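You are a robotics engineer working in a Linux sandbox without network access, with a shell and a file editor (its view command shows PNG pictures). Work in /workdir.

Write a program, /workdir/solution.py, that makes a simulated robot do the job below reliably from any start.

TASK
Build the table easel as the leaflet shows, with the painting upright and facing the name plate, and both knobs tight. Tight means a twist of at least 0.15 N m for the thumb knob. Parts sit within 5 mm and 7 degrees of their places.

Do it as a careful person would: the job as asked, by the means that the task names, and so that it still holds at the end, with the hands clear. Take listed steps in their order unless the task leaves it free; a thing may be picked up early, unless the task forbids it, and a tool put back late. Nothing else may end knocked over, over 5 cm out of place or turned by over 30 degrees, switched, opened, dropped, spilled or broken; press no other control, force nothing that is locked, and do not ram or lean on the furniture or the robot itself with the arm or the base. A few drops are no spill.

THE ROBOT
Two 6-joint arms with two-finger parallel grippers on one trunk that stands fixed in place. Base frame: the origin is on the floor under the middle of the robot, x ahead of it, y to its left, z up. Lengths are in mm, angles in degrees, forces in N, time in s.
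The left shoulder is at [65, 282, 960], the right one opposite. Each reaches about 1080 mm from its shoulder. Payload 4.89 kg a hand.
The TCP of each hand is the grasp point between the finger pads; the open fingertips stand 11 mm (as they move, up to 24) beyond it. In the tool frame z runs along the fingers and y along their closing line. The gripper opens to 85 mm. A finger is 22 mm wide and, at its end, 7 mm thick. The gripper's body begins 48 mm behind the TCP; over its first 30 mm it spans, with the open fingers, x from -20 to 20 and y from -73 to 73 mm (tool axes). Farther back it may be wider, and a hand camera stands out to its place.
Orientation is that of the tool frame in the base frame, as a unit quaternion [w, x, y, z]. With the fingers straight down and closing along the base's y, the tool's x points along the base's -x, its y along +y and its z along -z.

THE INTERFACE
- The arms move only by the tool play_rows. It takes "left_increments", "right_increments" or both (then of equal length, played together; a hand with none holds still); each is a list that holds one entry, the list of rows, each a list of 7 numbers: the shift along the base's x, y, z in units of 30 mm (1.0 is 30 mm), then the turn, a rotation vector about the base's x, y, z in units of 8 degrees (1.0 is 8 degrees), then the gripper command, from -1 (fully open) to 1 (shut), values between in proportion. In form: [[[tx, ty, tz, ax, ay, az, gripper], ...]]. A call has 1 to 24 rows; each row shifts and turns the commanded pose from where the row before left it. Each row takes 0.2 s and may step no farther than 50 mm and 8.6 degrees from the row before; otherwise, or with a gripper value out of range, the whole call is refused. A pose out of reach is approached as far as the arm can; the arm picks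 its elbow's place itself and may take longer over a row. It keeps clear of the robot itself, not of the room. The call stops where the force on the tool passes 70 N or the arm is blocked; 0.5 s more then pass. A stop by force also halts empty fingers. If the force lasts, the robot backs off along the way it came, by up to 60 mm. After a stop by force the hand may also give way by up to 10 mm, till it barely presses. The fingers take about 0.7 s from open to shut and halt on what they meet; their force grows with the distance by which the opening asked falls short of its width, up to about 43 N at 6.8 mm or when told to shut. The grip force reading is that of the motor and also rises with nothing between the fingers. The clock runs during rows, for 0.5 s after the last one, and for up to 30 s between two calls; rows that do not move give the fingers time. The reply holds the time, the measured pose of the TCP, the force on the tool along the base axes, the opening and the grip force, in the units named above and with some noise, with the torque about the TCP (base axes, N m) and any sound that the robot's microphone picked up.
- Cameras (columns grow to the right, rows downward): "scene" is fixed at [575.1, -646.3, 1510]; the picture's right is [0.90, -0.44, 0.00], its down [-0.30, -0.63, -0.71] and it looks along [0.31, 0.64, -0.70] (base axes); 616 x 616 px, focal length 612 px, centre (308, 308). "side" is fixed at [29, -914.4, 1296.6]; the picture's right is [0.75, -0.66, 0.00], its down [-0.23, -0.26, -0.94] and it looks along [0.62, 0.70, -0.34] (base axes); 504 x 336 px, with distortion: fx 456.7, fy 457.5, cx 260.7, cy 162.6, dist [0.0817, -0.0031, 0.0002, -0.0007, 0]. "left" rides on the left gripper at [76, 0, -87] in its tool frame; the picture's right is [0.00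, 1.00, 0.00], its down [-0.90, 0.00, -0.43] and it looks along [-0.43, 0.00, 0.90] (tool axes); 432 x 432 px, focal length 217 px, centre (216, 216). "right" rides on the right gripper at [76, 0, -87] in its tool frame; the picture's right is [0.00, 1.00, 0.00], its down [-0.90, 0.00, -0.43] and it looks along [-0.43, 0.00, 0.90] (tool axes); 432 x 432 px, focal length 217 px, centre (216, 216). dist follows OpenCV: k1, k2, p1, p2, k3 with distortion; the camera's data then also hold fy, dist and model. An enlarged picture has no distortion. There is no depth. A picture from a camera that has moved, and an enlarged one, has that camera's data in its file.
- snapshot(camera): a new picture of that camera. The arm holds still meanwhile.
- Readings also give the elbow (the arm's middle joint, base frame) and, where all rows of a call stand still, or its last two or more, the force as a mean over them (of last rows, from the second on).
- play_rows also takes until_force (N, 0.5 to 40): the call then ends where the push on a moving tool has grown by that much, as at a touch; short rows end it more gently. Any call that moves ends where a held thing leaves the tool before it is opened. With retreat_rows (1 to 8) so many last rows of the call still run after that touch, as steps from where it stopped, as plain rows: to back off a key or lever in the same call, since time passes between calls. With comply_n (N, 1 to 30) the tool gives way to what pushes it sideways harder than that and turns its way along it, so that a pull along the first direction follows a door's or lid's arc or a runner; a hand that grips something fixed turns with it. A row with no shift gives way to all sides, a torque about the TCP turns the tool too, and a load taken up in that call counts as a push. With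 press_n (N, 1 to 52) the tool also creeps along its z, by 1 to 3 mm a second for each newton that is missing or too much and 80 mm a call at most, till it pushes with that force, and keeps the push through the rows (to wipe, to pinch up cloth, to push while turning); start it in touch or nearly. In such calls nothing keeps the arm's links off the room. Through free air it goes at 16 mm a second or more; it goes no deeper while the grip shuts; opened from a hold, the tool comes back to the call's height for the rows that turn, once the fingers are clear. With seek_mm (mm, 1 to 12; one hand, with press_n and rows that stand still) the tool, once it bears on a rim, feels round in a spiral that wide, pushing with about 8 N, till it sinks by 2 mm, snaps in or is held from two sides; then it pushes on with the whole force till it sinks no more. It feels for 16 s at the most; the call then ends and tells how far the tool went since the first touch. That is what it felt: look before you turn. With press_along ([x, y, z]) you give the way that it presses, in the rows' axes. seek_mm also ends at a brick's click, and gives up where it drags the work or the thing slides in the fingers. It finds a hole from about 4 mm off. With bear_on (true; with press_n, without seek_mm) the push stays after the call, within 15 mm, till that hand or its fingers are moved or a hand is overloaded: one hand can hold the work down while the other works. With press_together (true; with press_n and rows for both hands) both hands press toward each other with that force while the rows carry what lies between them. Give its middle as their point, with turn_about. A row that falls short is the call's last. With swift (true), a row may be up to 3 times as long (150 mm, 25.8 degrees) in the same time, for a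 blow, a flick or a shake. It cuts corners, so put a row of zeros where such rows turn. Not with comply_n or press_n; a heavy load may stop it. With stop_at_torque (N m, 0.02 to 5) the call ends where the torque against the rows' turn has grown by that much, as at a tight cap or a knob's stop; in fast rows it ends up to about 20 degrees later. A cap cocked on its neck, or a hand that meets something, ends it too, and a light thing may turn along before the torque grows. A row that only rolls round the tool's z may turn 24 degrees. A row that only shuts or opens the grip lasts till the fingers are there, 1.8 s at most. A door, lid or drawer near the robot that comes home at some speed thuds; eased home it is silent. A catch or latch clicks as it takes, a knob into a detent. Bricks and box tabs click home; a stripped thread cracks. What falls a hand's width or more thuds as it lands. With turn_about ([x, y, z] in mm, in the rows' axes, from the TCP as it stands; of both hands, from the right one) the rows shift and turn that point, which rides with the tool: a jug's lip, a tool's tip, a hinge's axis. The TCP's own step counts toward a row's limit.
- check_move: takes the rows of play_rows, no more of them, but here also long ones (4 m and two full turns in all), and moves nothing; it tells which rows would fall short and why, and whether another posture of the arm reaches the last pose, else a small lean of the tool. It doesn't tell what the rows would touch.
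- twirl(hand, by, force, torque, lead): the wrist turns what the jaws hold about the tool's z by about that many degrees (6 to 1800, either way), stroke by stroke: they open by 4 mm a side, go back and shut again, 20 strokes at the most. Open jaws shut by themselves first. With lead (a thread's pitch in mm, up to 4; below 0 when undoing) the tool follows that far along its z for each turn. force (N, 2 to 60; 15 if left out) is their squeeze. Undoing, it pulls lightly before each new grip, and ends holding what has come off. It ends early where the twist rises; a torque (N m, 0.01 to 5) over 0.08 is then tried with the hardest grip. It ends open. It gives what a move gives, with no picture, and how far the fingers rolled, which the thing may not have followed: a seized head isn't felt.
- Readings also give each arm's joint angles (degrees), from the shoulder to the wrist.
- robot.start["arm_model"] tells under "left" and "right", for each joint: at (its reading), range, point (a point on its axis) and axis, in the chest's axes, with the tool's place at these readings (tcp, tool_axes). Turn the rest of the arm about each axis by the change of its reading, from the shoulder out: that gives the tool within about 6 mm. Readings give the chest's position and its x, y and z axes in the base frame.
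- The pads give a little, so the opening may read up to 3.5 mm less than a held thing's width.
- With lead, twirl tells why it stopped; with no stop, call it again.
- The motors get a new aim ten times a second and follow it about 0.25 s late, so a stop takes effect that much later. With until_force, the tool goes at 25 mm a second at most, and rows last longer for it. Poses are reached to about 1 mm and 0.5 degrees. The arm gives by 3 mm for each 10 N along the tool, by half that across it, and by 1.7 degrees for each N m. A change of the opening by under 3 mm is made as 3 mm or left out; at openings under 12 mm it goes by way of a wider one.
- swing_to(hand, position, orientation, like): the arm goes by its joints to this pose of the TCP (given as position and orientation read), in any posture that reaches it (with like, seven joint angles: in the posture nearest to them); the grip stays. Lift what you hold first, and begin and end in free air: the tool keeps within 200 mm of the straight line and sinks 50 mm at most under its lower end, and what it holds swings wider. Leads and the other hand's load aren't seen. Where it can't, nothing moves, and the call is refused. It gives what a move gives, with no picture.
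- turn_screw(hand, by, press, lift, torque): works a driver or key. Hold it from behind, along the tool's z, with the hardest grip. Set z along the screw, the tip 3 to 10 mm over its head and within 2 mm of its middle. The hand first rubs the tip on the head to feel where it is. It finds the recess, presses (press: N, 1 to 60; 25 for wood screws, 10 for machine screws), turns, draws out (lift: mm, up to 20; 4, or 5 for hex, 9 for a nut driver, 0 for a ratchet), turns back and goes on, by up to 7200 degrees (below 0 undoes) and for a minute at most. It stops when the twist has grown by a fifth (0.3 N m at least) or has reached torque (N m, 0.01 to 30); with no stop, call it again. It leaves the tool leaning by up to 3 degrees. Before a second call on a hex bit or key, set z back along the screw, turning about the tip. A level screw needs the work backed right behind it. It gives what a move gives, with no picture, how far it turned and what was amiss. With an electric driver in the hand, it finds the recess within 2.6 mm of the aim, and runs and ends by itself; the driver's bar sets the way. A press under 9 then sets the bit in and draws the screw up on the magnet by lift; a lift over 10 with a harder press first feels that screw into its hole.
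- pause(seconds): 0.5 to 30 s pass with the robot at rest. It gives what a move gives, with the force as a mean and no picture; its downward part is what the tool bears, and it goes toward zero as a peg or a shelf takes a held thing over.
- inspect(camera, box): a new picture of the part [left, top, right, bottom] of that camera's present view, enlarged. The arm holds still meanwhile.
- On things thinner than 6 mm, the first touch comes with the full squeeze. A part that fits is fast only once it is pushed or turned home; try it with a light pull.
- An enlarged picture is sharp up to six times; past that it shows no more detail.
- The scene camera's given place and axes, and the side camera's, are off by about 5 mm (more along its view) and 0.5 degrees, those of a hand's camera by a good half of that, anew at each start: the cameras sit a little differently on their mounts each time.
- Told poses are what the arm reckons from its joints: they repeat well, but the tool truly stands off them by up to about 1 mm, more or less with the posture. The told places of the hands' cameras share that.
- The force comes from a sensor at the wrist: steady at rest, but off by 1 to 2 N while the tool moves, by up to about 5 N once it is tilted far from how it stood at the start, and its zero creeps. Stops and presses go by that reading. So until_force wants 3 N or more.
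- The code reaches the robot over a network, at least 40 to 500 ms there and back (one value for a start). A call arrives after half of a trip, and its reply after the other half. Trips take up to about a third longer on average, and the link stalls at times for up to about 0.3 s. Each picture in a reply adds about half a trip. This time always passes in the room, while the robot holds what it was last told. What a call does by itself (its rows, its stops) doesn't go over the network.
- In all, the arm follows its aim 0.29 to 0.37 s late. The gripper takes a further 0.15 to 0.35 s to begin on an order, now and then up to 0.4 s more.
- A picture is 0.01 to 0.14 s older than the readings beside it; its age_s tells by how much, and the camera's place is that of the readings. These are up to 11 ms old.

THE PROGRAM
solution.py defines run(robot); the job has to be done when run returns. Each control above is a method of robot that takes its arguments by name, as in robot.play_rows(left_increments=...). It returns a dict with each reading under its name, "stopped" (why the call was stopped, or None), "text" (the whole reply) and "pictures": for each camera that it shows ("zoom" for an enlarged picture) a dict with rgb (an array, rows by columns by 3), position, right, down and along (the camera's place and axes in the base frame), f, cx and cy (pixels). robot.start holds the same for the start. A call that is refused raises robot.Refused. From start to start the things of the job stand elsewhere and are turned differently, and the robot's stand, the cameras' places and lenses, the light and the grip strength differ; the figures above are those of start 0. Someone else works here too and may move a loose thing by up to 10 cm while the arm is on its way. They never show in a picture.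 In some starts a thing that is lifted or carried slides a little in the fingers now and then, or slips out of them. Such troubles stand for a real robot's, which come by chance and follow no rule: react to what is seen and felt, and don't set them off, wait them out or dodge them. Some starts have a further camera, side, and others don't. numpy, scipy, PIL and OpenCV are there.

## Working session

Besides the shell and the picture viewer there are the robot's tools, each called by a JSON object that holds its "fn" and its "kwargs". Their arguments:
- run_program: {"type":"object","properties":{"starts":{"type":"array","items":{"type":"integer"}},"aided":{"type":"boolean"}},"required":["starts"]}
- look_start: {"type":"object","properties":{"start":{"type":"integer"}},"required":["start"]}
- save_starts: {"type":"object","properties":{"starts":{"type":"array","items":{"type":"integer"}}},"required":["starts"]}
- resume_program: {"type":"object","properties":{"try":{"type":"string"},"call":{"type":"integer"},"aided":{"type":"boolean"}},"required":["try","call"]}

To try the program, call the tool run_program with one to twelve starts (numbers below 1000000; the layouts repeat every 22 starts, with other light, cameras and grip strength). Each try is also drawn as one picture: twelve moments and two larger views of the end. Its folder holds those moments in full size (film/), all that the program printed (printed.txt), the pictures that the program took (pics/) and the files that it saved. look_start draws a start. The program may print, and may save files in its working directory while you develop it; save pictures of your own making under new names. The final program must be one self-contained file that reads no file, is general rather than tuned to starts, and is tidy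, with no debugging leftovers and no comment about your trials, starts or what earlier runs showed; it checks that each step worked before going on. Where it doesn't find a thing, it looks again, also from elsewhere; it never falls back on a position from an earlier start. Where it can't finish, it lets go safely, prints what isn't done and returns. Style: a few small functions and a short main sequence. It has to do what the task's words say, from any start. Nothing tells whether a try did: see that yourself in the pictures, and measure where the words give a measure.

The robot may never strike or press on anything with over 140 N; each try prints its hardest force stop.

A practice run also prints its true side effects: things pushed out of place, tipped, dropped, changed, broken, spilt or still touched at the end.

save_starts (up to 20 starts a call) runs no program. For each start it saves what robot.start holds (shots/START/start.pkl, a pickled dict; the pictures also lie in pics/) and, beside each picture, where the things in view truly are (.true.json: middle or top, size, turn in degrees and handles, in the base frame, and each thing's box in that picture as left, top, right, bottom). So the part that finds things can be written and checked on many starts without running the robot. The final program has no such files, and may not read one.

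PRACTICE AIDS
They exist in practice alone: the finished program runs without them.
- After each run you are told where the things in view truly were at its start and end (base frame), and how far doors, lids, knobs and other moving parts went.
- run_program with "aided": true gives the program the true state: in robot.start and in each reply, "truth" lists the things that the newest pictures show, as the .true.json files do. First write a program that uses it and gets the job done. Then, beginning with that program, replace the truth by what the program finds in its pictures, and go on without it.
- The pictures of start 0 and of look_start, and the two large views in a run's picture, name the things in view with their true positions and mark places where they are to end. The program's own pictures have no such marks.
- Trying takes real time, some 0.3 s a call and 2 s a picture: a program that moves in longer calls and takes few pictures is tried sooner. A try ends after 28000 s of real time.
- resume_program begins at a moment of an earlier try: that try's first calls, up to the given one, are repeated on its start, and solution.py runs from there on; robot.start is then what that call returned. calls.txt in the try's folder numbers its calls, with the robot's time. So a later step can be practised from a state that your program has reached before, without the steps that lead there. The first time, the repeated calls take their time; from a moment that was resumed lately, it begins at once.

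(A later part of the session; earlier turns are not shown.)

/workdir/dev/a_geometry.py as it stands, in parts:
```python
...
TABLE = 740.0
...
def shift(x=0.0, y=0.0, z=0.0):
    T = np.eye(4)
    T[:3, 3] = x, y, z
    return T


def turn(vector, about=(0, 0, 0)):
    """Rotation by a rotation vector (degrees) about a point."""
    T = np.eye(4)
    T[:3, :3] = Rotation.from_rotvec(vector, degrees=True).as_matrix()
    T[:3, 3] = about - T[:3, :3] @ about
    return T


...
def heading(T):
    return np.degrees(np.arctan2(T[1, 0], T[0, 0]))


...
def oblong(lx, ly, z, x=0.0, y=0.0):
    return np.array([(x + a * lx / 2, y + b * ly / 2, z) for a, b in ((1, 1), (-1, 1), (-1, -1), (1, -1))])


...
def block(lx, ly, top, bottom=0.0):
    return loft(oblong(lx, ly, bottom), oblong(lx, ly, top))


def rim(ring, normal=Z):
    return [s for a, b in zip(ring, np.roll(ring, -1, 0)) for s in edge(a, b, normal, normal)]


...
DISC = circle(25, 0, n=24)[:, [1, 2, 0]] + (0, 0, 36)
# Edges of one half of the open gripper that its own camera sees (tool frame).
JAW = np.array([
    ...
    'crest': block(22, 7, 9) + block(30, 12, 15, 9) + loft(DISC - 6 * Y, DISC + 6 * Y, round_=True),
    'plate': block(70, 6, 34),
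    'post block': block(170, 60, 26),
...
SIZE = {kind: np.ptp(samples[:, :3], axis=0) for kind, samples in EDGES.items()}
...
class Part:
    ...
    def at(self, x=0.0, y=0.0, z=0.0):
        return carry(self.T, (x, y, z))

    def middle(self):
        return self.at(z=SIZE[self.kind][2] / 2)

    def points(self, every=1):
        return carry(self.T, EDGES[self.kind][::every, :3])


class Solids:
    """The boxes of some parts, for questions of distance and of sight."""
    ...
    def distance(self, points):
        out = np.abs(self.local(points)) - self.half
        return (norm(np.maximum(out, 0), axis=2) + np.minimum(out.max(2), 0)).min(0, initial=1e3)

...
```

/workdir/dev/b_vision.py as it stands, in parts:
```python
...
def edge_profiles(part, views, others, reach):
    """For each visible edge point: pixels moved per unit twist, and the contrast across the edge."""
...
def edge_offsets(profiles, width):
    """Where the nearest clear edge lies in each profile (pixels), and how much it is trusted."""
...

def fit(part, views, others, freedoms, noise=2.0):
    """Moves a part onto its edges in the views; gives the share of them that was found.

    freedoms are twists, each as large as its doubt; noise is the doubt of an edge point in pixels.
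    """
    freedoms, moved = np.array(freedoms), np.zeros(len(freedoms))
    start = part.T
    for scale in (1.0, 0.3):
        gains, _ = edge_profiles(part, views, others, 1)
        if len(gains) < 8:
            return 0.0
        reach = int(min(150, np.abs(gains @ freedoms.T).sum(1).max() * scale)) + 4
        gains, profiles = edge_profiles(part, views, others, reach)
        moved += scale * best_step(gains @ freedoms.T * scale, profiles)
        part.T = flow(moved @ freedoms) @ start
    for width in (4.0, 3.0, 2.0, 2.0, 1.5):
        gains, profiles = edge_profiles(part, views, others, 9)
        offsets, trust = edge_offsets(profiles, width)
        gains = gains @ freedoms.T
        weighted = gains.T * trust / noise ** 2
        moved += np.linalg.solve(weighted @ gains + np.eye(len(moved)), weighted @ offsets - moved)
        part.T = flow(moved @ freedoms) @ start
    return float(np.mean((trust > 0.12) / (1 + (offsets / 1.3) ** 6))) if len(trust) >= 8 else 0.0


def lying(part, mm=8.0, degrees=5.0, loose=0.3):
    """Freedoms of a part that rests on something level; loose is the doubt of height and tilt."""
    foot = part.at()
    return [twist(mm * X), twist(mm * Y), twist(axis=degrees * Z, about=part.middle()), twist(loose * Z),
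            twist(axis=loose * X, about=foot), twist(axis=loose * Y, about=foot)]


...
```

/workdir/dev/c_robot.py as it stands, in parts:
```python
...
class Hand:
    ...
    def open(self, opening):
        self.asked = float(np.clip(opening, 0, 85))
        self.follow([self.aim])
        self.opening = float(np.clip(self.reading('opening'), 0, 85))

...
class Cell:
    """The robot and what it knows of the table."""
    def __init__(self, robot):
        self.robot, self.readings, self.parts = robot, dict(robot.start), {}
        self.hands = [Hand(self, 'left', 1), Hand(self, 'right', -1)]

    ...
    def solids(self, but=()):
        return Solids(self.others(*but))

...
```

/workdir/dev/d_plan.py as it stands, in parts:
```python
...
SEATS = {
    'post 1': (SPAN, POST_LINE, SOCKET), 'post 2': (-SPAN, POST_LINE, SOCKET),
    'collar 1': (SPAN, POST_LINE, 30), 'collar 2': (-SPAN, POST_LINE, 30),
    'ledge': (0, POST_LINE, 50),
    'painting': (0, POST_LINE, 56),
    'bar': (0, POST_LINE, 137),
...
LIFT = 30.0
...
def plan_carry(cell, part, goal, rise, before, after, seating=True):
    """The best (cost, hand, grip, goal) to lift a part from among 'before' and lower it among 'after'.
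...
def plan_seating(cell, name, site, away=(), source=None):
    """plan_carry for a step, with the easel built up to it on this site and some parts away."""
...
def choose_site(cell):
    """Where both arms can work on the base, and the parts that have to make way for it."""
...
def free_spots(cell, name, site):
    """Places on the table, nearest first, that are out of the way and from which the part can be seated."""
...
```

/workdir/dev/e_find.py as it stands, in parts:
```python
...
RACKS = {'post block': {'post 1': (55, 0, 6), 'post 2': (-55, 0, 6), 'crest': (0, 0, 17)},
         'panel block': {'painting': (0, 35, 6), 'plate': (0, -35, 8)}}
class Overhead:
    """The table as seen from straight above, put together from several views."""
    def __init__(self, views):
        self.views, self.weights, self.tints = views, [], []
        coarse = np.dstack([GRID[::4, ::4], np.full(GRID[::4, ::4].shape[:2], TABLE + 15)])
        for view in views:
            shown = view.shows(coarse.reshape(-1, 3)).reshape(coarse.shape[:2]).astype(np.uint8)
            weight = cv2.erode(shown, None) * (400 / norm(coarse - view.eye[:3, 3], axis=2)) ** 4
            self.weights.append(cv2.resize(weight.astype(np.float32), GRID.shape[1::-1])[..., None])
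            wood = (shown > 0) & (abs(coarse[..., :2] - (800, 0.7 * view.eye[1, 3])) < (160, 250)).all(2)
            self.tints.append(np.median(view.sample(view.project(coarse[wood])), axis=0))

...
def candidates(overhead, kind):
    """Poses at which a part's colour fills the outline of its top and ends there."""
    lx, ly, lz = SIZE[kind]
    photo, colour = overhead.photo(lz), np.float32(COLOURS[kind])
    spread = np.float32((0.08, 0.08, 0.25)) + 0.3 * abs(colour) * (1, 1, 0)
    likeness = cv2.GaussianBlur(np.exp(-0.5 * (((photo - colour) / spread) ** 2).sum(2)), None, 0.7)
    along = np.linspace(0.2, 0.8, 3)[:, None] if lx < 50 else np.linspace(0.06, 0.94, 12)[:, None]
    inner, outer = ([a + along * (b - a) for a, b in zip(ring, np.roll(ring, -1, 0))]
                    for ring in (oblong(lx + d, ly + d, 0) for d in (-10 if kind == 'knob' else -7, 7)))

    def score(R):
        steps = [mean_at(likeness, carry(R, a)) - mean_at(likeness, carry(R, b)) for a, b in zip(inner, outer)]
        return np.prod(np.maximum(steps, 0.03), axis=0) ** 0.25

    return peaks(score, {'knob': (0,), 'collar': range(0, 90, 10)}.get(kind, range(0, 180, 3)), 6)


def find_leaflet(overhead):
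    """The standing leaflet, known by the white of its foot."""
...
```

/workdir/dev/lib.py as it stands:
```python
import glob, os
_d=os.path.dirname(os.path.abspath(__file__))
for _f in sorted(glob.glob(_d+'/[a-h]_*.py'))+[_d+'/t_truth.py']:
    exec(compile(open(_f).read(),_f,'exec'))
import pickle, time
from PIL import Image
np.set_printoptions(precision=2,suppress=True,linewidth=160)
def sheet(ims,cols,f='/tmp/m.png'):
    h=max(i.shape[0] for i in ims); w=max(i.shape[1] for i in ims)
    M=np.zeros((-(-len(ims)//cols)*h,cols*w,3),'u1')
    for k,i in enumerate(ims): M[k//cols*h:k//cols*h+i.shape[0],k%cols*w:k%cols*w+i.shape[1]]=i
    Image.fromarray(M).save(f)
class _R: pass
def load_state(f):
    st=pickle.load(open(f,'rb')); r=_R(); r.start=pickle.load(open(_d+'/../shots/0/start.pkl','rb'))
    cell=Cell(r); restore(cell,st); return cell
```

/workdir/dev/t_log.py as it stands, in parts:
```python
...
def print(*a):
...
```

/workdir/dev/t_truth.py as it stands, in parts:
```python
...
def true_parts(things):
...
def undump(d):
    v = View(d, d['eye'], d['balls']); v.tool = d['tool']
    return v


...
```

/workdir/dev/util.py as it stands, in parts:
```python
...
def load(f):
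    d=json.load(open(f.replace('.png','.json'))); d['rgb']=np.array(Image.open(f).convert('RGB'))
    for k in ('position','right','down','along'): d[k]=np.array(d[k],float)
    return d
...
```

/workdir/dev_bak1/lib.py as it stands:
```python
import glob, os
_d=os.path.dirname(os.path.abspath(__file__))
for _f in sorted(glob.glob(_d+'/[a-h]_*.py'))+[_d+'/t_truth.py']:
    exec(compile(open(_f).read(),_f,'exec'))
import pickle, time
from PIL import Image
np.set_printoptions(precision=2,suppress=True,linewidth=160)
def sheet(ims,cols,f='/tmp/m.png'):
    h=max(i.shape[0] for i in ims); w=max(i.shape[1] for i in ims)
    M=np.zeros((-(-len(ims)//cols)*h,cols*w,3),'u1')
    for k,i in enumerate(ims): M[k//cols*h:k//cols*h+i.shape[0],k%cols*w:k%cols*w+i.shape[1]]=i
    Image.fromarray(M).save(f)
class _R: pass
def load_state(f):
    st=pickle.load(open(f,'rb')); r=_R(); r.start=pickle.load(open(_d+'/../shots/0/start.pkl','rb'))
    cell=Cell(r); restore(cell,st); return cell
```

View /tmp/m.png

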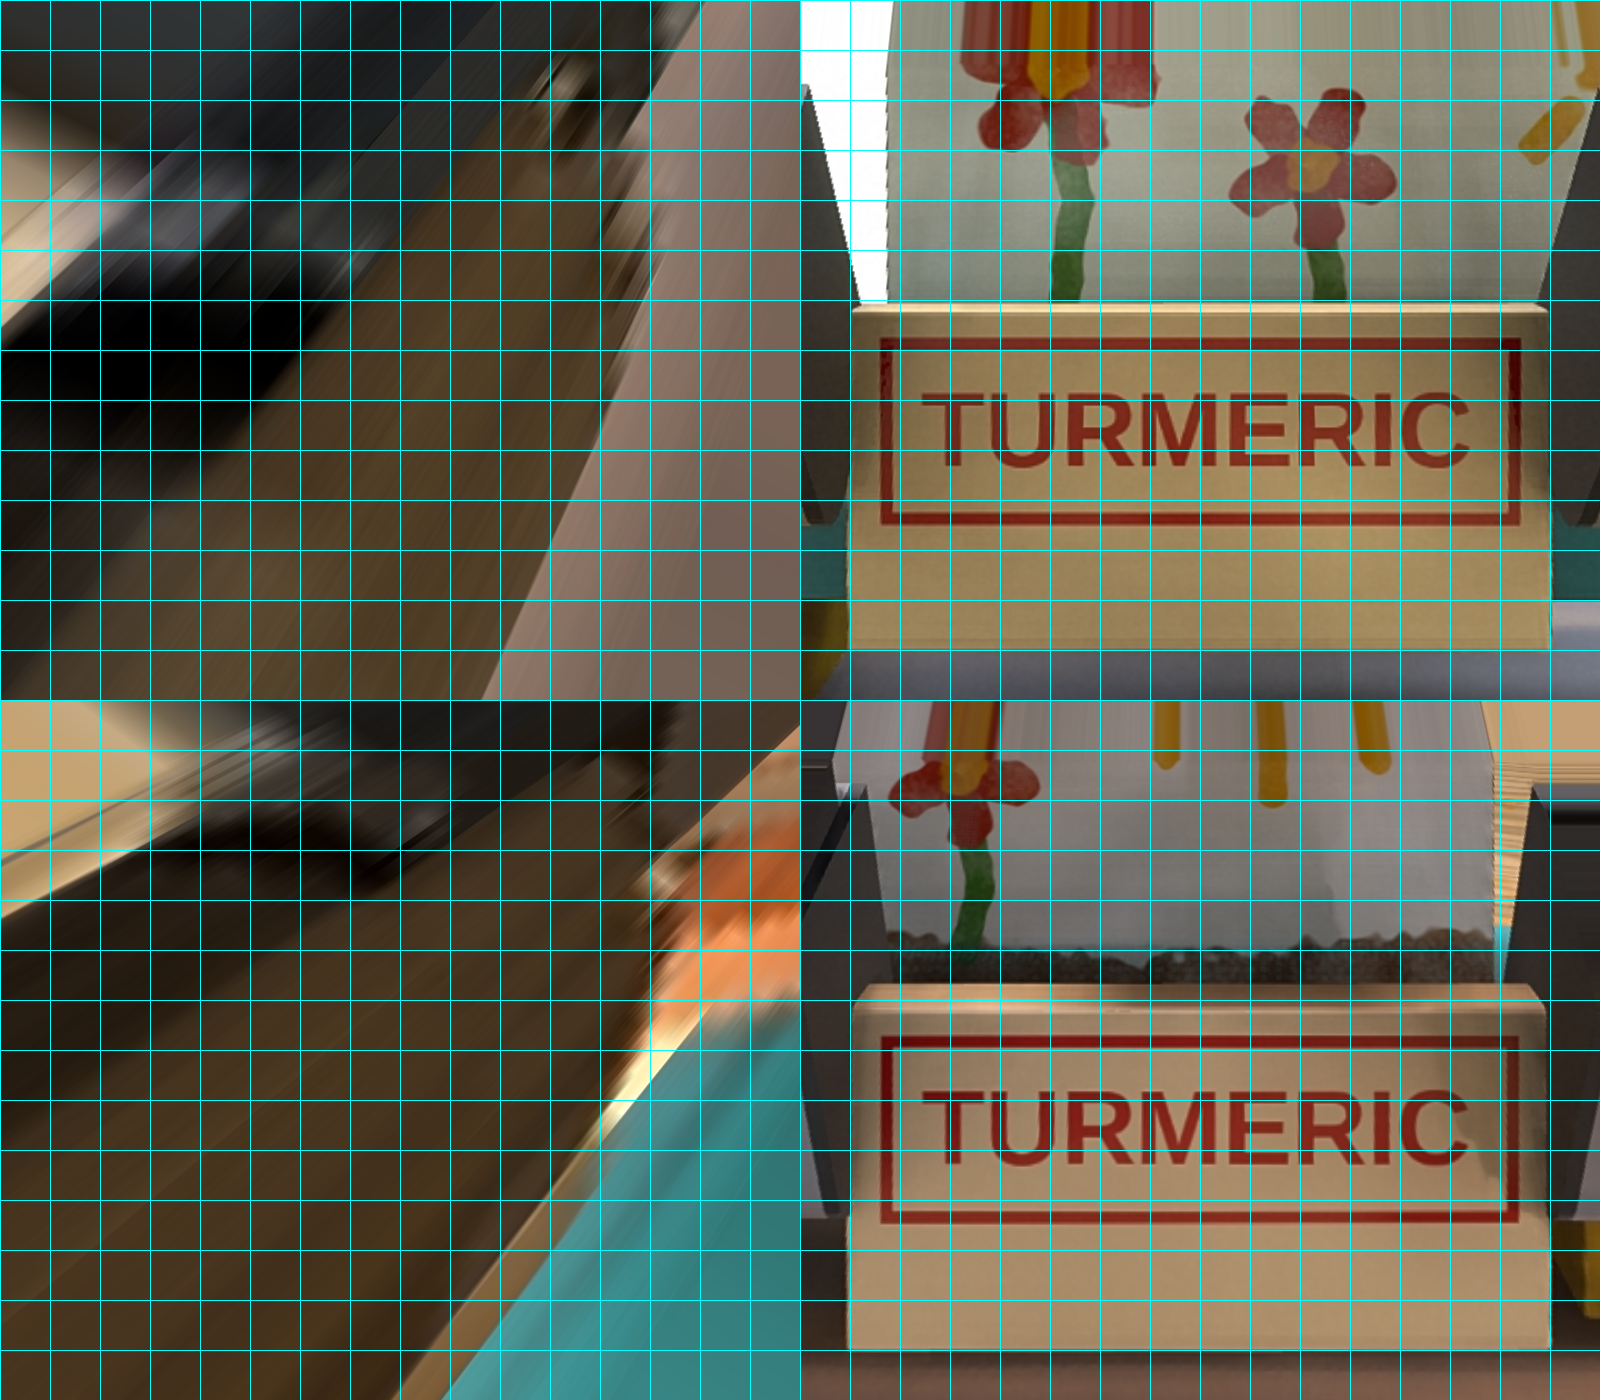

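```bash
cd /workdir/dev && python - <<'EOF'
s=open('a_geometry.py').read()
s=s.replace("    'plate': block(70, 6, 34),","    'plate': block(70, 6, 34) + [s for line_ in STAMP for s in rim(line_, -Y)],")
s=s.replace("line_","ring")
s=s.replace("# Edges of one half","STAMP = [oblong(64 - d, 18.6 - d, -3.1)[:, [0, 2, 1]] + 22 * Z for d in (0, 2.4)]\n# Edges of one half")
open('a_geometry.py','w').write(s)
s=open('b_vision.py').read()
s=s.replace("""    return float(np.mean((trust > 0.12) / (1 + (offsets / 1.3) ** 6))) if len(trust) >= 8 else 0.0
""","""    return match(part, views, others)
""")
s=s.replace("def fit(part, views, others, freedoms, noise",'''def match(part, views, others):
    """The share of a part's visible edges that the views show where they should be."""
    offsets, trust = edge_offsets(edge_profiles(part, views, others, 9)[1], 1.5)
    return float(np.mean((trust > 0.12) / (1 + (offsets / 1.3) ** 6))) if len(trust) >= 8 else 0.0


def fit(part, views, others, freedoms, noise''')
s=s.replace("Moves a part onto its edges in the views; gives the share of them that was found.","Moves a part onto its edges in the views, and gives its match there.")
open('b_vision.py','w').write(s)
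s=open('c_robot.py').read()
s=s.replace("self.robot, self.readings, self.parts = robot, dict(robot.start), {}","self.robot, self.readings = robot, dict(robot.start)\n        self.parts, self.seated, self.table = {}, [], None")
open('c_robot.py','w').write(s)
s=open('e_find.py').read()
s=s.replace("range(0, 180, 3)), 6)","range(0, 180, 3)), 14 if kind in RACKS else 4)")
s+='''

def kind_of(name):
    return name.rstrip(' 12')


def best_group(overhead, name, riders, others, last):
    """The likeliest part of this name with the riders that stand on it, or nothing."""
    kind, views, taken, best = kind_of(name), overhead.views, Solids(others), (0, {})
    guesses = list(candidates(overhead, kind)) + ([(0.3, last.T)] if last and name not in SEATS else [])
    for (score, T), yaw in product(guesses, (0, 180) if name not in SEATS else (0,)):
        part = Part(kind, T @ turn(yaw * Z))
        if score < 0.12 or taken.distance(np.r_[part.points(3), [part.middle()]]).min() < -4:
            continue
        group = {n: Part(kind_of(n), part.T @ shift(*at)) for n, at in riders.items()}
        quality = fit(part, views, others + list(group.values()), lying(part, 5, 4, 1))
        group = {name: part} | {n: Part(kind_of(n), part.T @ shift(*at)) for n, at in riders.items()}
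        borne = [match(group[n], views, others + [p for p in group.values() if p is not group[n]]) for n in riders]
        merit = (quality + np.mean(borne or quality)) / 2
        DEBUG.append((name, round(score, 2), round(quality, 2), np.round(borne, 2), part.at()[:2], round(heading(part.T))))
        if merit > 0.6:
            best = max(best, (merit + score / 2, group), key=lambda option: option[0])
    return best[1]


DEBUG = []


def identify(cell, overhead):
    """Finds all parts anew, and gives the names of those that it misses."""
    leaflet, missing = find_leaflet(overhead), []
    found = {'leaflet': leaflet} if leaflet else {}
    for name in ('base', 'ledge', 'bar', 'rail', *RACKS, 'collar 1', 'collar 2', 'knob 1', 'knob 2'):
        if name not in cell.seated:
            riders = {n: at for n, at in RACKS.get(name, SEATS if name == 'base' else {}).items()
                      if (n in cell.seated) == (name == 'base')}
            group = best_group(overhead, name, riders, list(found.values()), cell.parts.get(name))
            missing += [] if group else [name]
            found.update(group)
    cell.parts.update(found)
    return missing
'''
open('e_find.py','w').write(s)
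EOF
cat > o_s.py <<'EOF'
from lib import *
import glob,sys
S=(44,23,46,25,48,30,34,35,14,16,18,19); C={}; ims=[]
class R: pass
for s in S:
    D=pickle.load(open(f'../runs/015_start{s}/data.pkl','rb'))
    r=R(); r.start=D['start']; cell=Cell(r); DEBUG.clear()
    t=time.time(); V=[undump(d) for d in D['survey']]; O=Overhead(V); P=true_parts(D['truth']); out=[]
    miss=identify(cell,O); t=time.time()-t
    worst=[]
    for n,p in cell.parts.items():
        if n=='leaflet': continue
        tr=min((q for q in P.values() if q.kind==p.kind),key=lambda q:norm(q.at()-p.at()))
        per={'knob':30,'collar':90,'post':90,'base':360,'plate':360,'painting':360,'panel block':360}.get(p.kind,180)
        worst.append((round(norm(tr.at()-p.at()),1),round(abs((heading(p.T)-heading(tr.T)+per/2)%per-per/2),1),n))
    print(s,'%.0fs'%t,miss,max(worst),sorted(worst,key=lambda w:-w[1])[:3])
    for n in ('base','post block','panel block'):
        d=sorted([x for x in DEBUG if x[0]==n],key=lambda x:-(x[2]+np.mean(x[3] if len(x[3]) else x[2])+x[1]))
        print('    ',[(x[1],x[2],x[3].tolist()) for x in d[:4]])
EOF
python o_s.py | sed 's/np.float32//g;s/np.float64//g'
```

```text
44 17s [] ((1.5), (9.1), 'collar 2') [((0.4), (13.9), 'knob 1'), ((1.5), (9.1), 'collar 2'), ((1.5), (4.1), 'knob 2')]
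     [((0.43), 0.94, []), ((0.43), 0.81, []), ((0.28), 0.59, []), ((0.28), 0.54, [])]
     [((0.41), 0.82, [0.56, 0.6, 0.8]), ((0.41), 0.82, [0.6, 0.56, 0.8]), ((0.26), 0.62, [0.35, 0.36, 0.29]), ((0.26), 0.62, [0.36, 0.35, 0.29])]
     [((0.36), 0.79, [0.89, 0.85]), ((0.36), 0.77, [0.36, 0.39]), ((0.2), 0.63, [0.36, 0.66]), ((0.2), 0.65, [0.34, 0.48])]
23 17s [] ((2.1), (6.7), 'collar 2') [((1.4), (9.2), 'collar 1'), ((0.4), (6.9), 'knob 1'), ((2.1), (6.7), 'collar 2')]
     [((0.26), 0.82, []), ((0.26), 0.61, []), ((0.2), 0.64, []), ((0.19), 0.58, [])]
     [((0.39), 0.82, [0.53, 0.58, 0.76]), ((0.39), 0.82, [0.58, 0.53, 0.76]), ((0.32), 0.66, [0.32, 0.36, 0.42]), ((0.32), 0.66, [0.36, 0.32, 0.42])]
     [((0.27), 0.79, [0.73, 0.77]), ((0.27), 0.73, [0.39, 0.4]), ((0.24), 0.66, [0.49, 0.4]), ((0.24), 0.6, [0.42, 0.51])]
46 16s [] ((1.3), (0.0), 'rail') [((0.3), (2.4), 'collar 2'), ((0.4), (1.4), 'collar 1'), ((1.1), (1.1), 'knob 1')]
     [((0.38), 0.88, []), ((0.38), 0.75, []), ((0.17), 0.61, []), ((0.17), 0.59, [])]
     [((0.33), 0.91, [0.54, 0.67, 0.82]), ((0.33), 0.91, [0.67, 0.54, 0.82]), ((0.26), 0.57, [0.39, 0.33, 0.4]), ((0.26), 0.54, [0.34, 0.34, 0.36])]
     [((0.24), 0.92, [0.88, 0.71]), ((0.24), 0.86, [0.37, 0.4]), ((0.2), 0.67, [0.4, 0.46]), ((0.2), 0.7, [0.37, 0.4])]
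25 16s [] ((1.4), (0.7), 'post 1') [((0.5), (11.0), 'knob 2'), ((0.8), (4.0), 'knob 1'), ((1.1), (2.2), 'collar 1')]
     [((0.36), 0.89, []), ((0.36), 0.78, []), ((0.16), 0.64, []), ((0.16), 0.62, [])]
     [((0.28), 0.91, [0.75, 0.68, 0.8]), ((0.28), 0.91, [0.68, 0.75, 0.8]), ((0.37), 0.69, [0.37, 0.35, 0.45]), ((0.37), 0.69, [0.35, 0.37, 0.45])]
     [((0.18), 0.89, [0.88, 0.83]), ((0.25), 0.7, [0.53, 0.59]), ((0.18), 0.84, [0.48, 0.38]), ((0.25), 0.68, [0.48, 0.49])]
48 15s [] ((1.3), (10.9), 'knob 1') [((1.3), (10.9), 'knob 1'), ((0.9), (6.1), 'knob 2'), ((0.6), (2.3), 'collar 1')]
     [((0.4), 0.88, []), ((0.4), 0.78, []), ((0.21), 0.69, []), ((0.18), 0.65, [])]
     [((0.21), 0.86, [0.63, 0.66, 0.82]), ((0.21), 0.86, [0.66, 0.63, 0.82]), ((0.16), 0.57, [0.34, 0.31, 0.33]), ((0.16), 0.57, [0.31, 0.34, 0.33])]
     [((0.18), 0.82, [0.82, 0.76]), ((0.18), 0.75, [0.34, 0.44]), ((0.23), 0.63, [0.38, 0.47]), ((0.15), 0.63, [0.44, 0.47])]
30 14s [] ((1.2), (0.5), 'crest') [((1.1), (13.1), 'knob 1'), ((0.2), (3.0), 'knob 2'), ((0.7), (1.0), 'collar 1')]
     [((0.35), 0.91, []), ((0.35), 0.78, []), ((0.22), 0.65, []), ((0.22), 0.63, [])]
     [((0.29), 0.75, [0.51, 0.62, 0.8]), ((0.29), 0.75, [0.62, 0.51, 0.8]), ((0.35), 0.66, [0.34, 0.32, 0.45]), ((0.35), 0.66, [0.32, 0.34, 0.45])]
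     [((0.27), 0.77, [0.7, 0.78]), ((0.27), 0.71, [0.43, 0.38]), ((0.18), 0.69, [0.38, 0.47]), ((0.22), 0.63, [0.39, 0.46])]
34 15s [] ((1.7), (0.6), 'plate') [((0.6), (14.7), 'knob 2'), ((0.9), (6.1), 'knob 1'), ((0.7), (2.7), 'collar 1')]
     [((0.36), 0.91, []), ((0.36), 0.79, []), ((0.21), 0.61, []), ((0.21), 0.6, [])]
     [((0.35), 0.9, [0.57, 0.65, 0.81]), ((0.35), 0.9, [0.65, 0.57, 0.81]), ((0.32), 0.66, [0.4, 0.35, 0.42]), ((0.32), 0.66, [0.35, 0.4, 0.42])]
     [((0.33), 0.79, [0.9, 0.63]), ((0.33), 0.72, [0.34, 0.52]), ((0.25), 0.72, [0.48, 0.37]), ((0.2), 0.67, [0.51, 0.41])]
35 15s [] ((1.7), (0.4), 'bar') [((0.7), (8.9), 'knob 2'), ((0.5), (3.5), 'collar 2'), ((0.3), (1.9), 'collar 1')]
     [((0.3), 0.88, []), ((0.3), 0.78, []), ((0.17), 0.61, []), ((0.17), 0.54, [])]
     [((0.34), 0.75, [0.59, 0.57, 0.76]), ((0.34), 0.75, [0.57, 0.59, 0.76]), ((0.19), 0.64, [0.36, 0.23, 0.29]), ((0.19), 0.64, [0.23, 0.36, 0.29])]
     [((0.2), 0.88, [0.86, 0.82]), ((0.2), 0.79, [0.3, 0.5]), ((0.18), 0.68, [0.42, 0.44]), ((0.18), 0.66, [0.39, 0.4])]
14 15s [] ((2.8), (0.4), 'plate') [((1.5), (9.5), 'collar 2'), ((1.7), (5.0), 'knob 2'), ((1.4), (1.1), 'knob 1')]
     [((0.38), 0.9, []), ((0.38), 0.8, []), ((0.2), 0.7, []), ((0.2), 0.66, [])]
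     [((0.26), 0.83, [0.56, 0.61, 0.8]), ((0.26), 0.83, [0.61, 0.56, 0.8]), ((0.27), 0.62, [0.4, 0.36, 0.34]), ((0.27), 0.62, [0.36, 0.4, 0.34])]
     [((0.22), 0.85, [0.89, 0.85]), ((0.22), 0.77, [0.32, 0.45]), ((0.18), 0.67, [0.42, 0.5]), ((0.16), 0.7, [0.44, 0.46])]
16 15s [] ((1.8), (0.4), 'post 2') [((0.9), (14.1), 'knob 1'), ((0.9), (14.1), 'knob 2'), ((1.5), (2.6), 'collar 2')]
     [((0.31), 0.87, []), ((0.31), 0.76, []), ((0.15), 0.65, []), ((0.15), 0.63, [])]
     [((0.36), 0.89, [0.68, 0.61, 0.79]), ((0.36), 0.89, [0.61, 0.68, 0.79]), ((0.35), 0.6, [0.4, 0.32, 0.47]), ((0.35), 0.6, [0.32, 0.4, 0.47])]
     [((0.3), 0.88, [0.86, 0.71]), ((0.3), 0.78, [0.38, 0.53]), ((0.22), 0.74, [0.35, 0.52]), ((0.22), 0.7, [0.48, 0.34])]
18 15s [] ((2.8), (0.5), 'bar') [((1.3), (7.8), 'knob 2'), ((1.2), (5.4), 'collar 2'), ((1.9), (2.4), 'collar 1')]
     [((0.22), 0.77, []), ((0.22), 0.66, []), ((0.13), 0.69, []), ((0.13), 0.68, [])]
     [((0.4), 0.76, [0.53, 0.57, 0.73]), ((0.4), 0.76, [0.57, 0.53, 0.73]), ((0.27), 0.6, [0.36, 0.39, 0.42]), ((0.27), 0.6, [0.39, 0.36, 0.42])]
     [((0.21), 0.84, [0.71, 0.76]), ((0.21), 0.78, [0.4, 0.47]), ((0.17), 0.63, [0.44, 0.5]), ((0.19), 0.59, [0.48, 0.45])]
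19 17s [] ((2.0), (0.1), 'bar') [((0.9), (9.1), 'knob 1'), ((0.6), (7.9), 'knob 2'), ((0.9), (1.8), 'collar 1')]
     [((0.33), 0.89, []), ((0.33), 0.76, []), ((0.19), 0.49, []), ((0.18), 0.48, [])]
     [((0.37), 0.9, [0.5, 0.53, 0.77]), ((0.37), 0.9, [0.53, 0.5, 0.77]), ((0.31), 0.62, [0.36, 0.35, 0.48]), ((0.31), 0.62, [0.35, 0.36, 0.48])]
     [((0.27), 0.86, [0.73, 0.7]), ((0.27), 0.8, [0.4, 0.38]), ((0.22), 0.65, [0.47, 0.5]), ((0.15), 0.65, [0.4, 0.5])]
```

```bash
cd /workdir/dev && cat o_plan.py; python - <<'EOF'
s=open('e_find.py').read()
s=s.replace("lying(part, 5, 4, 1))","lying(part, 5, 4 if SIZE[kind][0] > 50 else 15, 1))")
s=s.replace("""        DEBUG.append((name, round(score, 2), round(quality, 2), np.round(borne, 2), part.at()[:2], round(heading(part.T))))
""","").replace("DEBUG = []\n\n\n","").replace("14 if kind in RACKS","18 if kind in RACKS")
open('e_find.py','w').write(s)
EOF
cat > o_plan.py <<'EOF'
from lib import *
import sys, json, glob
class R: pass
LEAF={0:(1128,-210,-6),1:(1078,-140,3),2:(1141,-190,-3),3:(1183,-127,0),4:(1138,-210,6),8:(1098,-328,15),12:(1143,-75,-3),13:(1141,-212,3),14:(1141,-185,-3),16:(1111,-360,-3),18:(1118,-190,-3),19:(1131,-265,-3)}
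def layout(s):
    r=R(); r.start=pickle.load(open(f'../shots/{s}/start.pkl','rb')); cell=Cell(r)
    th={}
    for f in glob.glob(f'../shots/{s}/pics/*.true.json'):
        d=json.load(open(f)); d=d if isinstance(d,list) else d.get('things',d)
        for t in d: th[(t['name'],tuple(t['centre']))]=t
    cell.parts=true_parts(list(th.values()))
    pts=np.vstack([p.points() for p in cell.parts.values()]); cell.table=np.array([pts.min(0)[:2],pts.max(0)[:2]])+[[-8],[8]]
    if s in LEAF: cell.parts['leaflet']=Part('leaflet',shift(*LEAF[s][:2],TABLE)@turn(LEAF[s][2]*Z))
    return cell
if __name__=='__main__':
  for s in map(int,sys.argv[1:]):
    cell=layout(s); t=time.time()
    try: site,away=choose_site(cell)
    except Trouble as e: print(s,e); continue
    names=[n for n,p in cell.parts.items() if p in away]; out=[]
    print(s,'%.0fs'%(time.time()-t),'site',site[:2,3],round(heading(site)),'from',cell.parts['base'].at()[:2],round(heading(cell.parts['base'].T)),names)
    def reloc(n):
        t=time.time(); part=cell.parts[n]; so=cell.solids(but=[part])
        for k,spot in zip(range(40),free_spots(cell,n,site)):
            if plan_carry(cell,part,spot,LIFT,so,so,seating=False)[1]:
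                out.append('[%s -> %s %.0fs]'%(n,spot[:2,3],time.time()-t)); part.T=spot; return
        out.append('[%s STUCK %.0fs]'%(n,time.time()-t))
    for n in names: reloc(n)
    cell.parts['base'].T=site
    for n in SEATS:
        c,h,g,goal=plan_seating(cell,n,site)
        if h is None: reloc(n); c,h,g,goal=plan_seating(cell,n,site)
        out.append('%s:%s%s/%.0f'%(n[:3],h and h.name[0],g and g.lean,c)); cell.parts[n].T=site@shift(*SEATS[n])
    print('    ',' '.join(out))
EOF
(python o_plan.py 0 1 2 3 4 5 6 7 8 9 > /tmp/p1.txt & python o_plan.py 10 11 12 13 14 15 16 17 18 19 > /tmp/p2.txt; wait); cat /tmp/p1.txt /tmp/p2.txt
```

```text
from lib import *
import json, sys
class R: pass
def mk(s):
    r=R(); r.start=pickle.load(open(f'../shots/{s}/start.pkl','rb'))
    T={}
    for c in r.start['pictures']:
        for t in json.load(open(f'../shots/{s}/pics/000_{c}.true.json'))['things']: T[(t['name'],tuple(t['centre']))]=t
    cell=Cell(r); cell.parts=true_parts(T.values())
    edge=[580,590,580,625,560,580,590,585,580,585,585,575,585,585,580,580,560,570,565,565][s]
    cell.table=np.array([[edge,-520],[1000,540]])
    return cell
if __name__=='__main__':
  for s in map(int,sys.argv[1:]):
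    cell=mk(s); t=time.time(); base=cell.parts['base']
    try: site,away=choose_site(cell)
    except Trouble as e: print(s,e,time.time()-t); continue
    nm={id(p):n for n,p in cell.parts.items()}
    print(s,'site',site[:2,3],round(heading(site)),'from',base.T[:2,3],round(heading(base.T)),[nm[id(p)] for p in away],'t %.1f'%(time.time()-t),end=' ')
    c,h,g=plan_drag(cell,base,site,away); print('drag %.1f'%c,h.name,g.lean,g.width)
    out=[]
    for n in SEATS:
        c,h,g,e=plan_seating(cell,n,site,away)
        out.append(f'{n}:{c:.0f}'+(f'{h.name[0]}{g.lean}' if h else ''))
    print('     ',' '.join(out))
0 8s site [740. 100.] 127 from [882. 116.] 172 ['ledge']
     [ledge -> [775. 350.] 1s] pos:l0/0 pos:l0/0 col:l35/5 [collar 2 -> [900. 175.] 0s] col:l35/5 led:l0/2 pai:r0/1 bar:l0/0 rai:r0/1 [knob 1 -> [ 875. -100.] 0s] kno:r0/1 kno:l0/0 cre:l0/0 pla:l22/4
1 6s site [740. 120.] 135 from [864. 183.] 180 ['ledge', 'rail']
     [ledge -> [775. 450.] 1s] [rail -> [650. -25.] 0s] pos:l0/0 pos:l0/0 [collar 1 -> [900. 225.] 0s] col:l35/5 col:l35/5 led:l0/2 pai:r15/4 bar:l0/0 rai:l0/0 kno:l0/0 kno:r0/4 cre:l0/1 pla:l40/6
2 7s site [740.  80.] -67 from [846. 145.] -52 ['ledge']
     [ledge -> [775. 300.] 0s] pos:l15/2 pos:l15/2 col:r35/5 col:l35/5 led:l0/2 pai:r0/1 bar:l0/0 rai:l0/0 [knob 1 -> [ 900. -200.] 0s] kno:r0/1 kno:r0/4 cre:l15/3 pla:r22/2
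3 9s site [760.  20.] -77 from [811.  48.] -77 []
     pos:l15/2 pos:l0/0 col:l35/5 col:l35/5 [ledge STUCK 4s] led:NoneNone/inf pai:r0/1 bar:l0/0 rai:r0/1 kno:r0/5 kno:r0/3 cre:l0/1 pla:r22/2
4 8s site [740.  80.] 116 from [916. 110.] 101 ['ledge']
     [ledge STUCK 1s] pos:l0/0 pos:l0/0 col:l35/5 col:l35/5 [ledge STUCK 3s] led:NoneNone/inf pai:r0/1 bar:l0/0 rai:l0/0 [knob 1 -> [ 900. -250.] 0s] kno:r0/2 kno:r0/0 cre:l0/0 pla:l-36/7
5 11s site [760.   0.] -62 from [883.  46.] -62 ['ledge']
     [ledge -> [700. 250.] 0s] pos:l15/2 pos:l15/2 col:r35/5 col:l35/5 led:l0/3 pai:r0/1 bar:l0/0 rai:l0/0 [knob 1 -> [ 900. -350.] 0s] kno:r0/0 kno:r0/1 cre:l15/2 pla:r22/2
6 7s site [720. -20.] -83 from [864. -64.] -83 ['ledge']
     [ledge STUCK 1s] pos:l0/0 pos:l0/0 col:r35/5 col:r35/13 [ledge STUCK 2s] led:NoneNone/inf pai:r0/3 bar:l0/1 rai:r0/0 kno:r0/0 kno:r0/0 cre:l0/1 pla:r22/2
7 9s site [780.  40.] -67 from [907.  80.] -97 ['ledge']
     [ledge -> [775. 325.] 0s] pos:l15/2 pos:l15/2 col:r35/5 col:r35/5 led:l0/3 pai:r15/3 bar:l0/0 rai:l0/0 kno:r0/1 kno:r0/5 cre:l15/2 pla:r22/2
8 13s site [680.  20.] -99 from [884.  94.] -159 ['ledge']
     [ledge -> [ 825. -375.] 1s] pos:l0/0 pos:l0/1 col:l35/5 col:l35/5 led:r0/2 pai:r0/1 bar:l0/1 rai:r0/0 kno:r0/0 kno:r0/0 cre:l0/1 pla:r22/2
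9 6s site [740. -40.] 126 from [793. -10.] 96 ['ledge']
     [ledge -> [650. 200.] 0s] pos:l0/0 pos:l15/2 col:l35/5 col:l35/6 led:r0/2 pai:r0/1 bar:l0/0 rai:r0/1 [knob 1 -> [850.  50.] 0s] kno:l0/0 kno:r0/0 cre:l0/0 pla:r15/7
10 9s site [740. -40.] 160 from [818.  20.] 175 ['ledge']
     [ledge -> [725. 275.] 0s] pos:l0/0 pos:l15/2 col:l35/5 col:l42/9 led:l0/2 pai:r0/1 bar:l0/0 rai:r0/1 kno:r0/0 kno:r0/0 cre:l0/0 pla:r22/5
11 4s site [760. -40.] 34 from [904.  99.] 124 []
     pos:l15/3 pos:l15/2 col:l35/5 col:l35/5 led:l0/2 pai:r0/2 bar:l0/0 rai:r0/0 kno:l0/3 kno:r0/0 cre:l15/3 pla:r22/3
12 11s site [720.   0.] -79 from [826.  41.] -109 ['ledge']
     [ledge -> [ 800. -375.] 1s] pos:l0/0 pos:l0/0 col:r35/5 col:l35/5 led:r0/2 pai:r0/1 bar:l0/0 rai:r0/1 kno:r0/0 kno:l0/0 cre:l0/1 pla:r22/2
13 8s site [760.   0.] -61 from [841.  -6.] -91 ['ledge']
     [ledge -> [875. 200.] 1s] pos:l15/2 pos:l0/1 col:r35/5 col:l35/5 led:l0/3 pai:r0/1 bar:l0/0 rai:l0/0 kno:r0/4 kno:r0/1 cre:l0/1 pla:r22/2
14 12s site [780.   0.] -76 from [803.   2.] -91 []
     pos:l15/2 pos:l0/0 col:r35/5 col:r35/5 [ledge STUCK 4s] led:NoneNone/inf pai:r0/1 bar:l0/1 rai:r0/1 kno:r0/1 kno:r0/6 cre:l0/1 pla:r22/2
15 8s site [720.  20.] -55 from [893. -42.] -10 []
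     pos:l0/0 pos:l0/0 col:l35/6 col:l35/5 led:r0/2 pai:r0/1 bar:l0/0 rai:r0/1 kno:r0/0 kno:r0/0 cre:l0/0 pla:r22/2
16 10s site [780. -20.] -65 from [ 801. -109.] -95 []
     pos:l15/2 pos:l0/0 [collar 1 -> [875. 100.] 0s] col:l35/5 col:l35/7 led:r-30/13 pai:r0/1 bar:l0/0 rai:r0/1 kno:r0/0 kno:r0/1 cre:l0/2 pla:r22/2
17 7s site [760.  60.] -141 from [930.  90.] 174 ['ledge']
     [ledge -> [775. 250.] 1s] pos:l0/0 pos:l0/0 col:r35/5 col:l35/5 led:l0/2 pai:r0/0 bar:l0/0 rai:r0/1 kno:r0/0 [knob 2 -> [ 675. -250.] 1s] kno:l0/3 cre:l0/1 pla:r22/3
18 10s site [780. -20.] -48 from [808.  30.] -3 []
     pos:l15/2 pos:l0/0 col:r42/9 col:r35/6 led:r0/2 pai:r0/1 [bar STUCK 1s] bar:NoneNone/inf rai:r0/1 kno:r0/1 kno:r0/0 cre:l0/1 pla:r22/2
19 8s site [740. -80.] -5 from [857. -40.] -5 ['ledge']
     [ledge -> [ 800. -275.] 1s] pos:l15/2 pos:l0/1 col:l35/5 col:l35/5 led:r0/2 pai:r0/1 bar:l0/0 rai:r0/0 kno:r0/0 kno:r0/0 cre:l0/1 pla:r22/3
```

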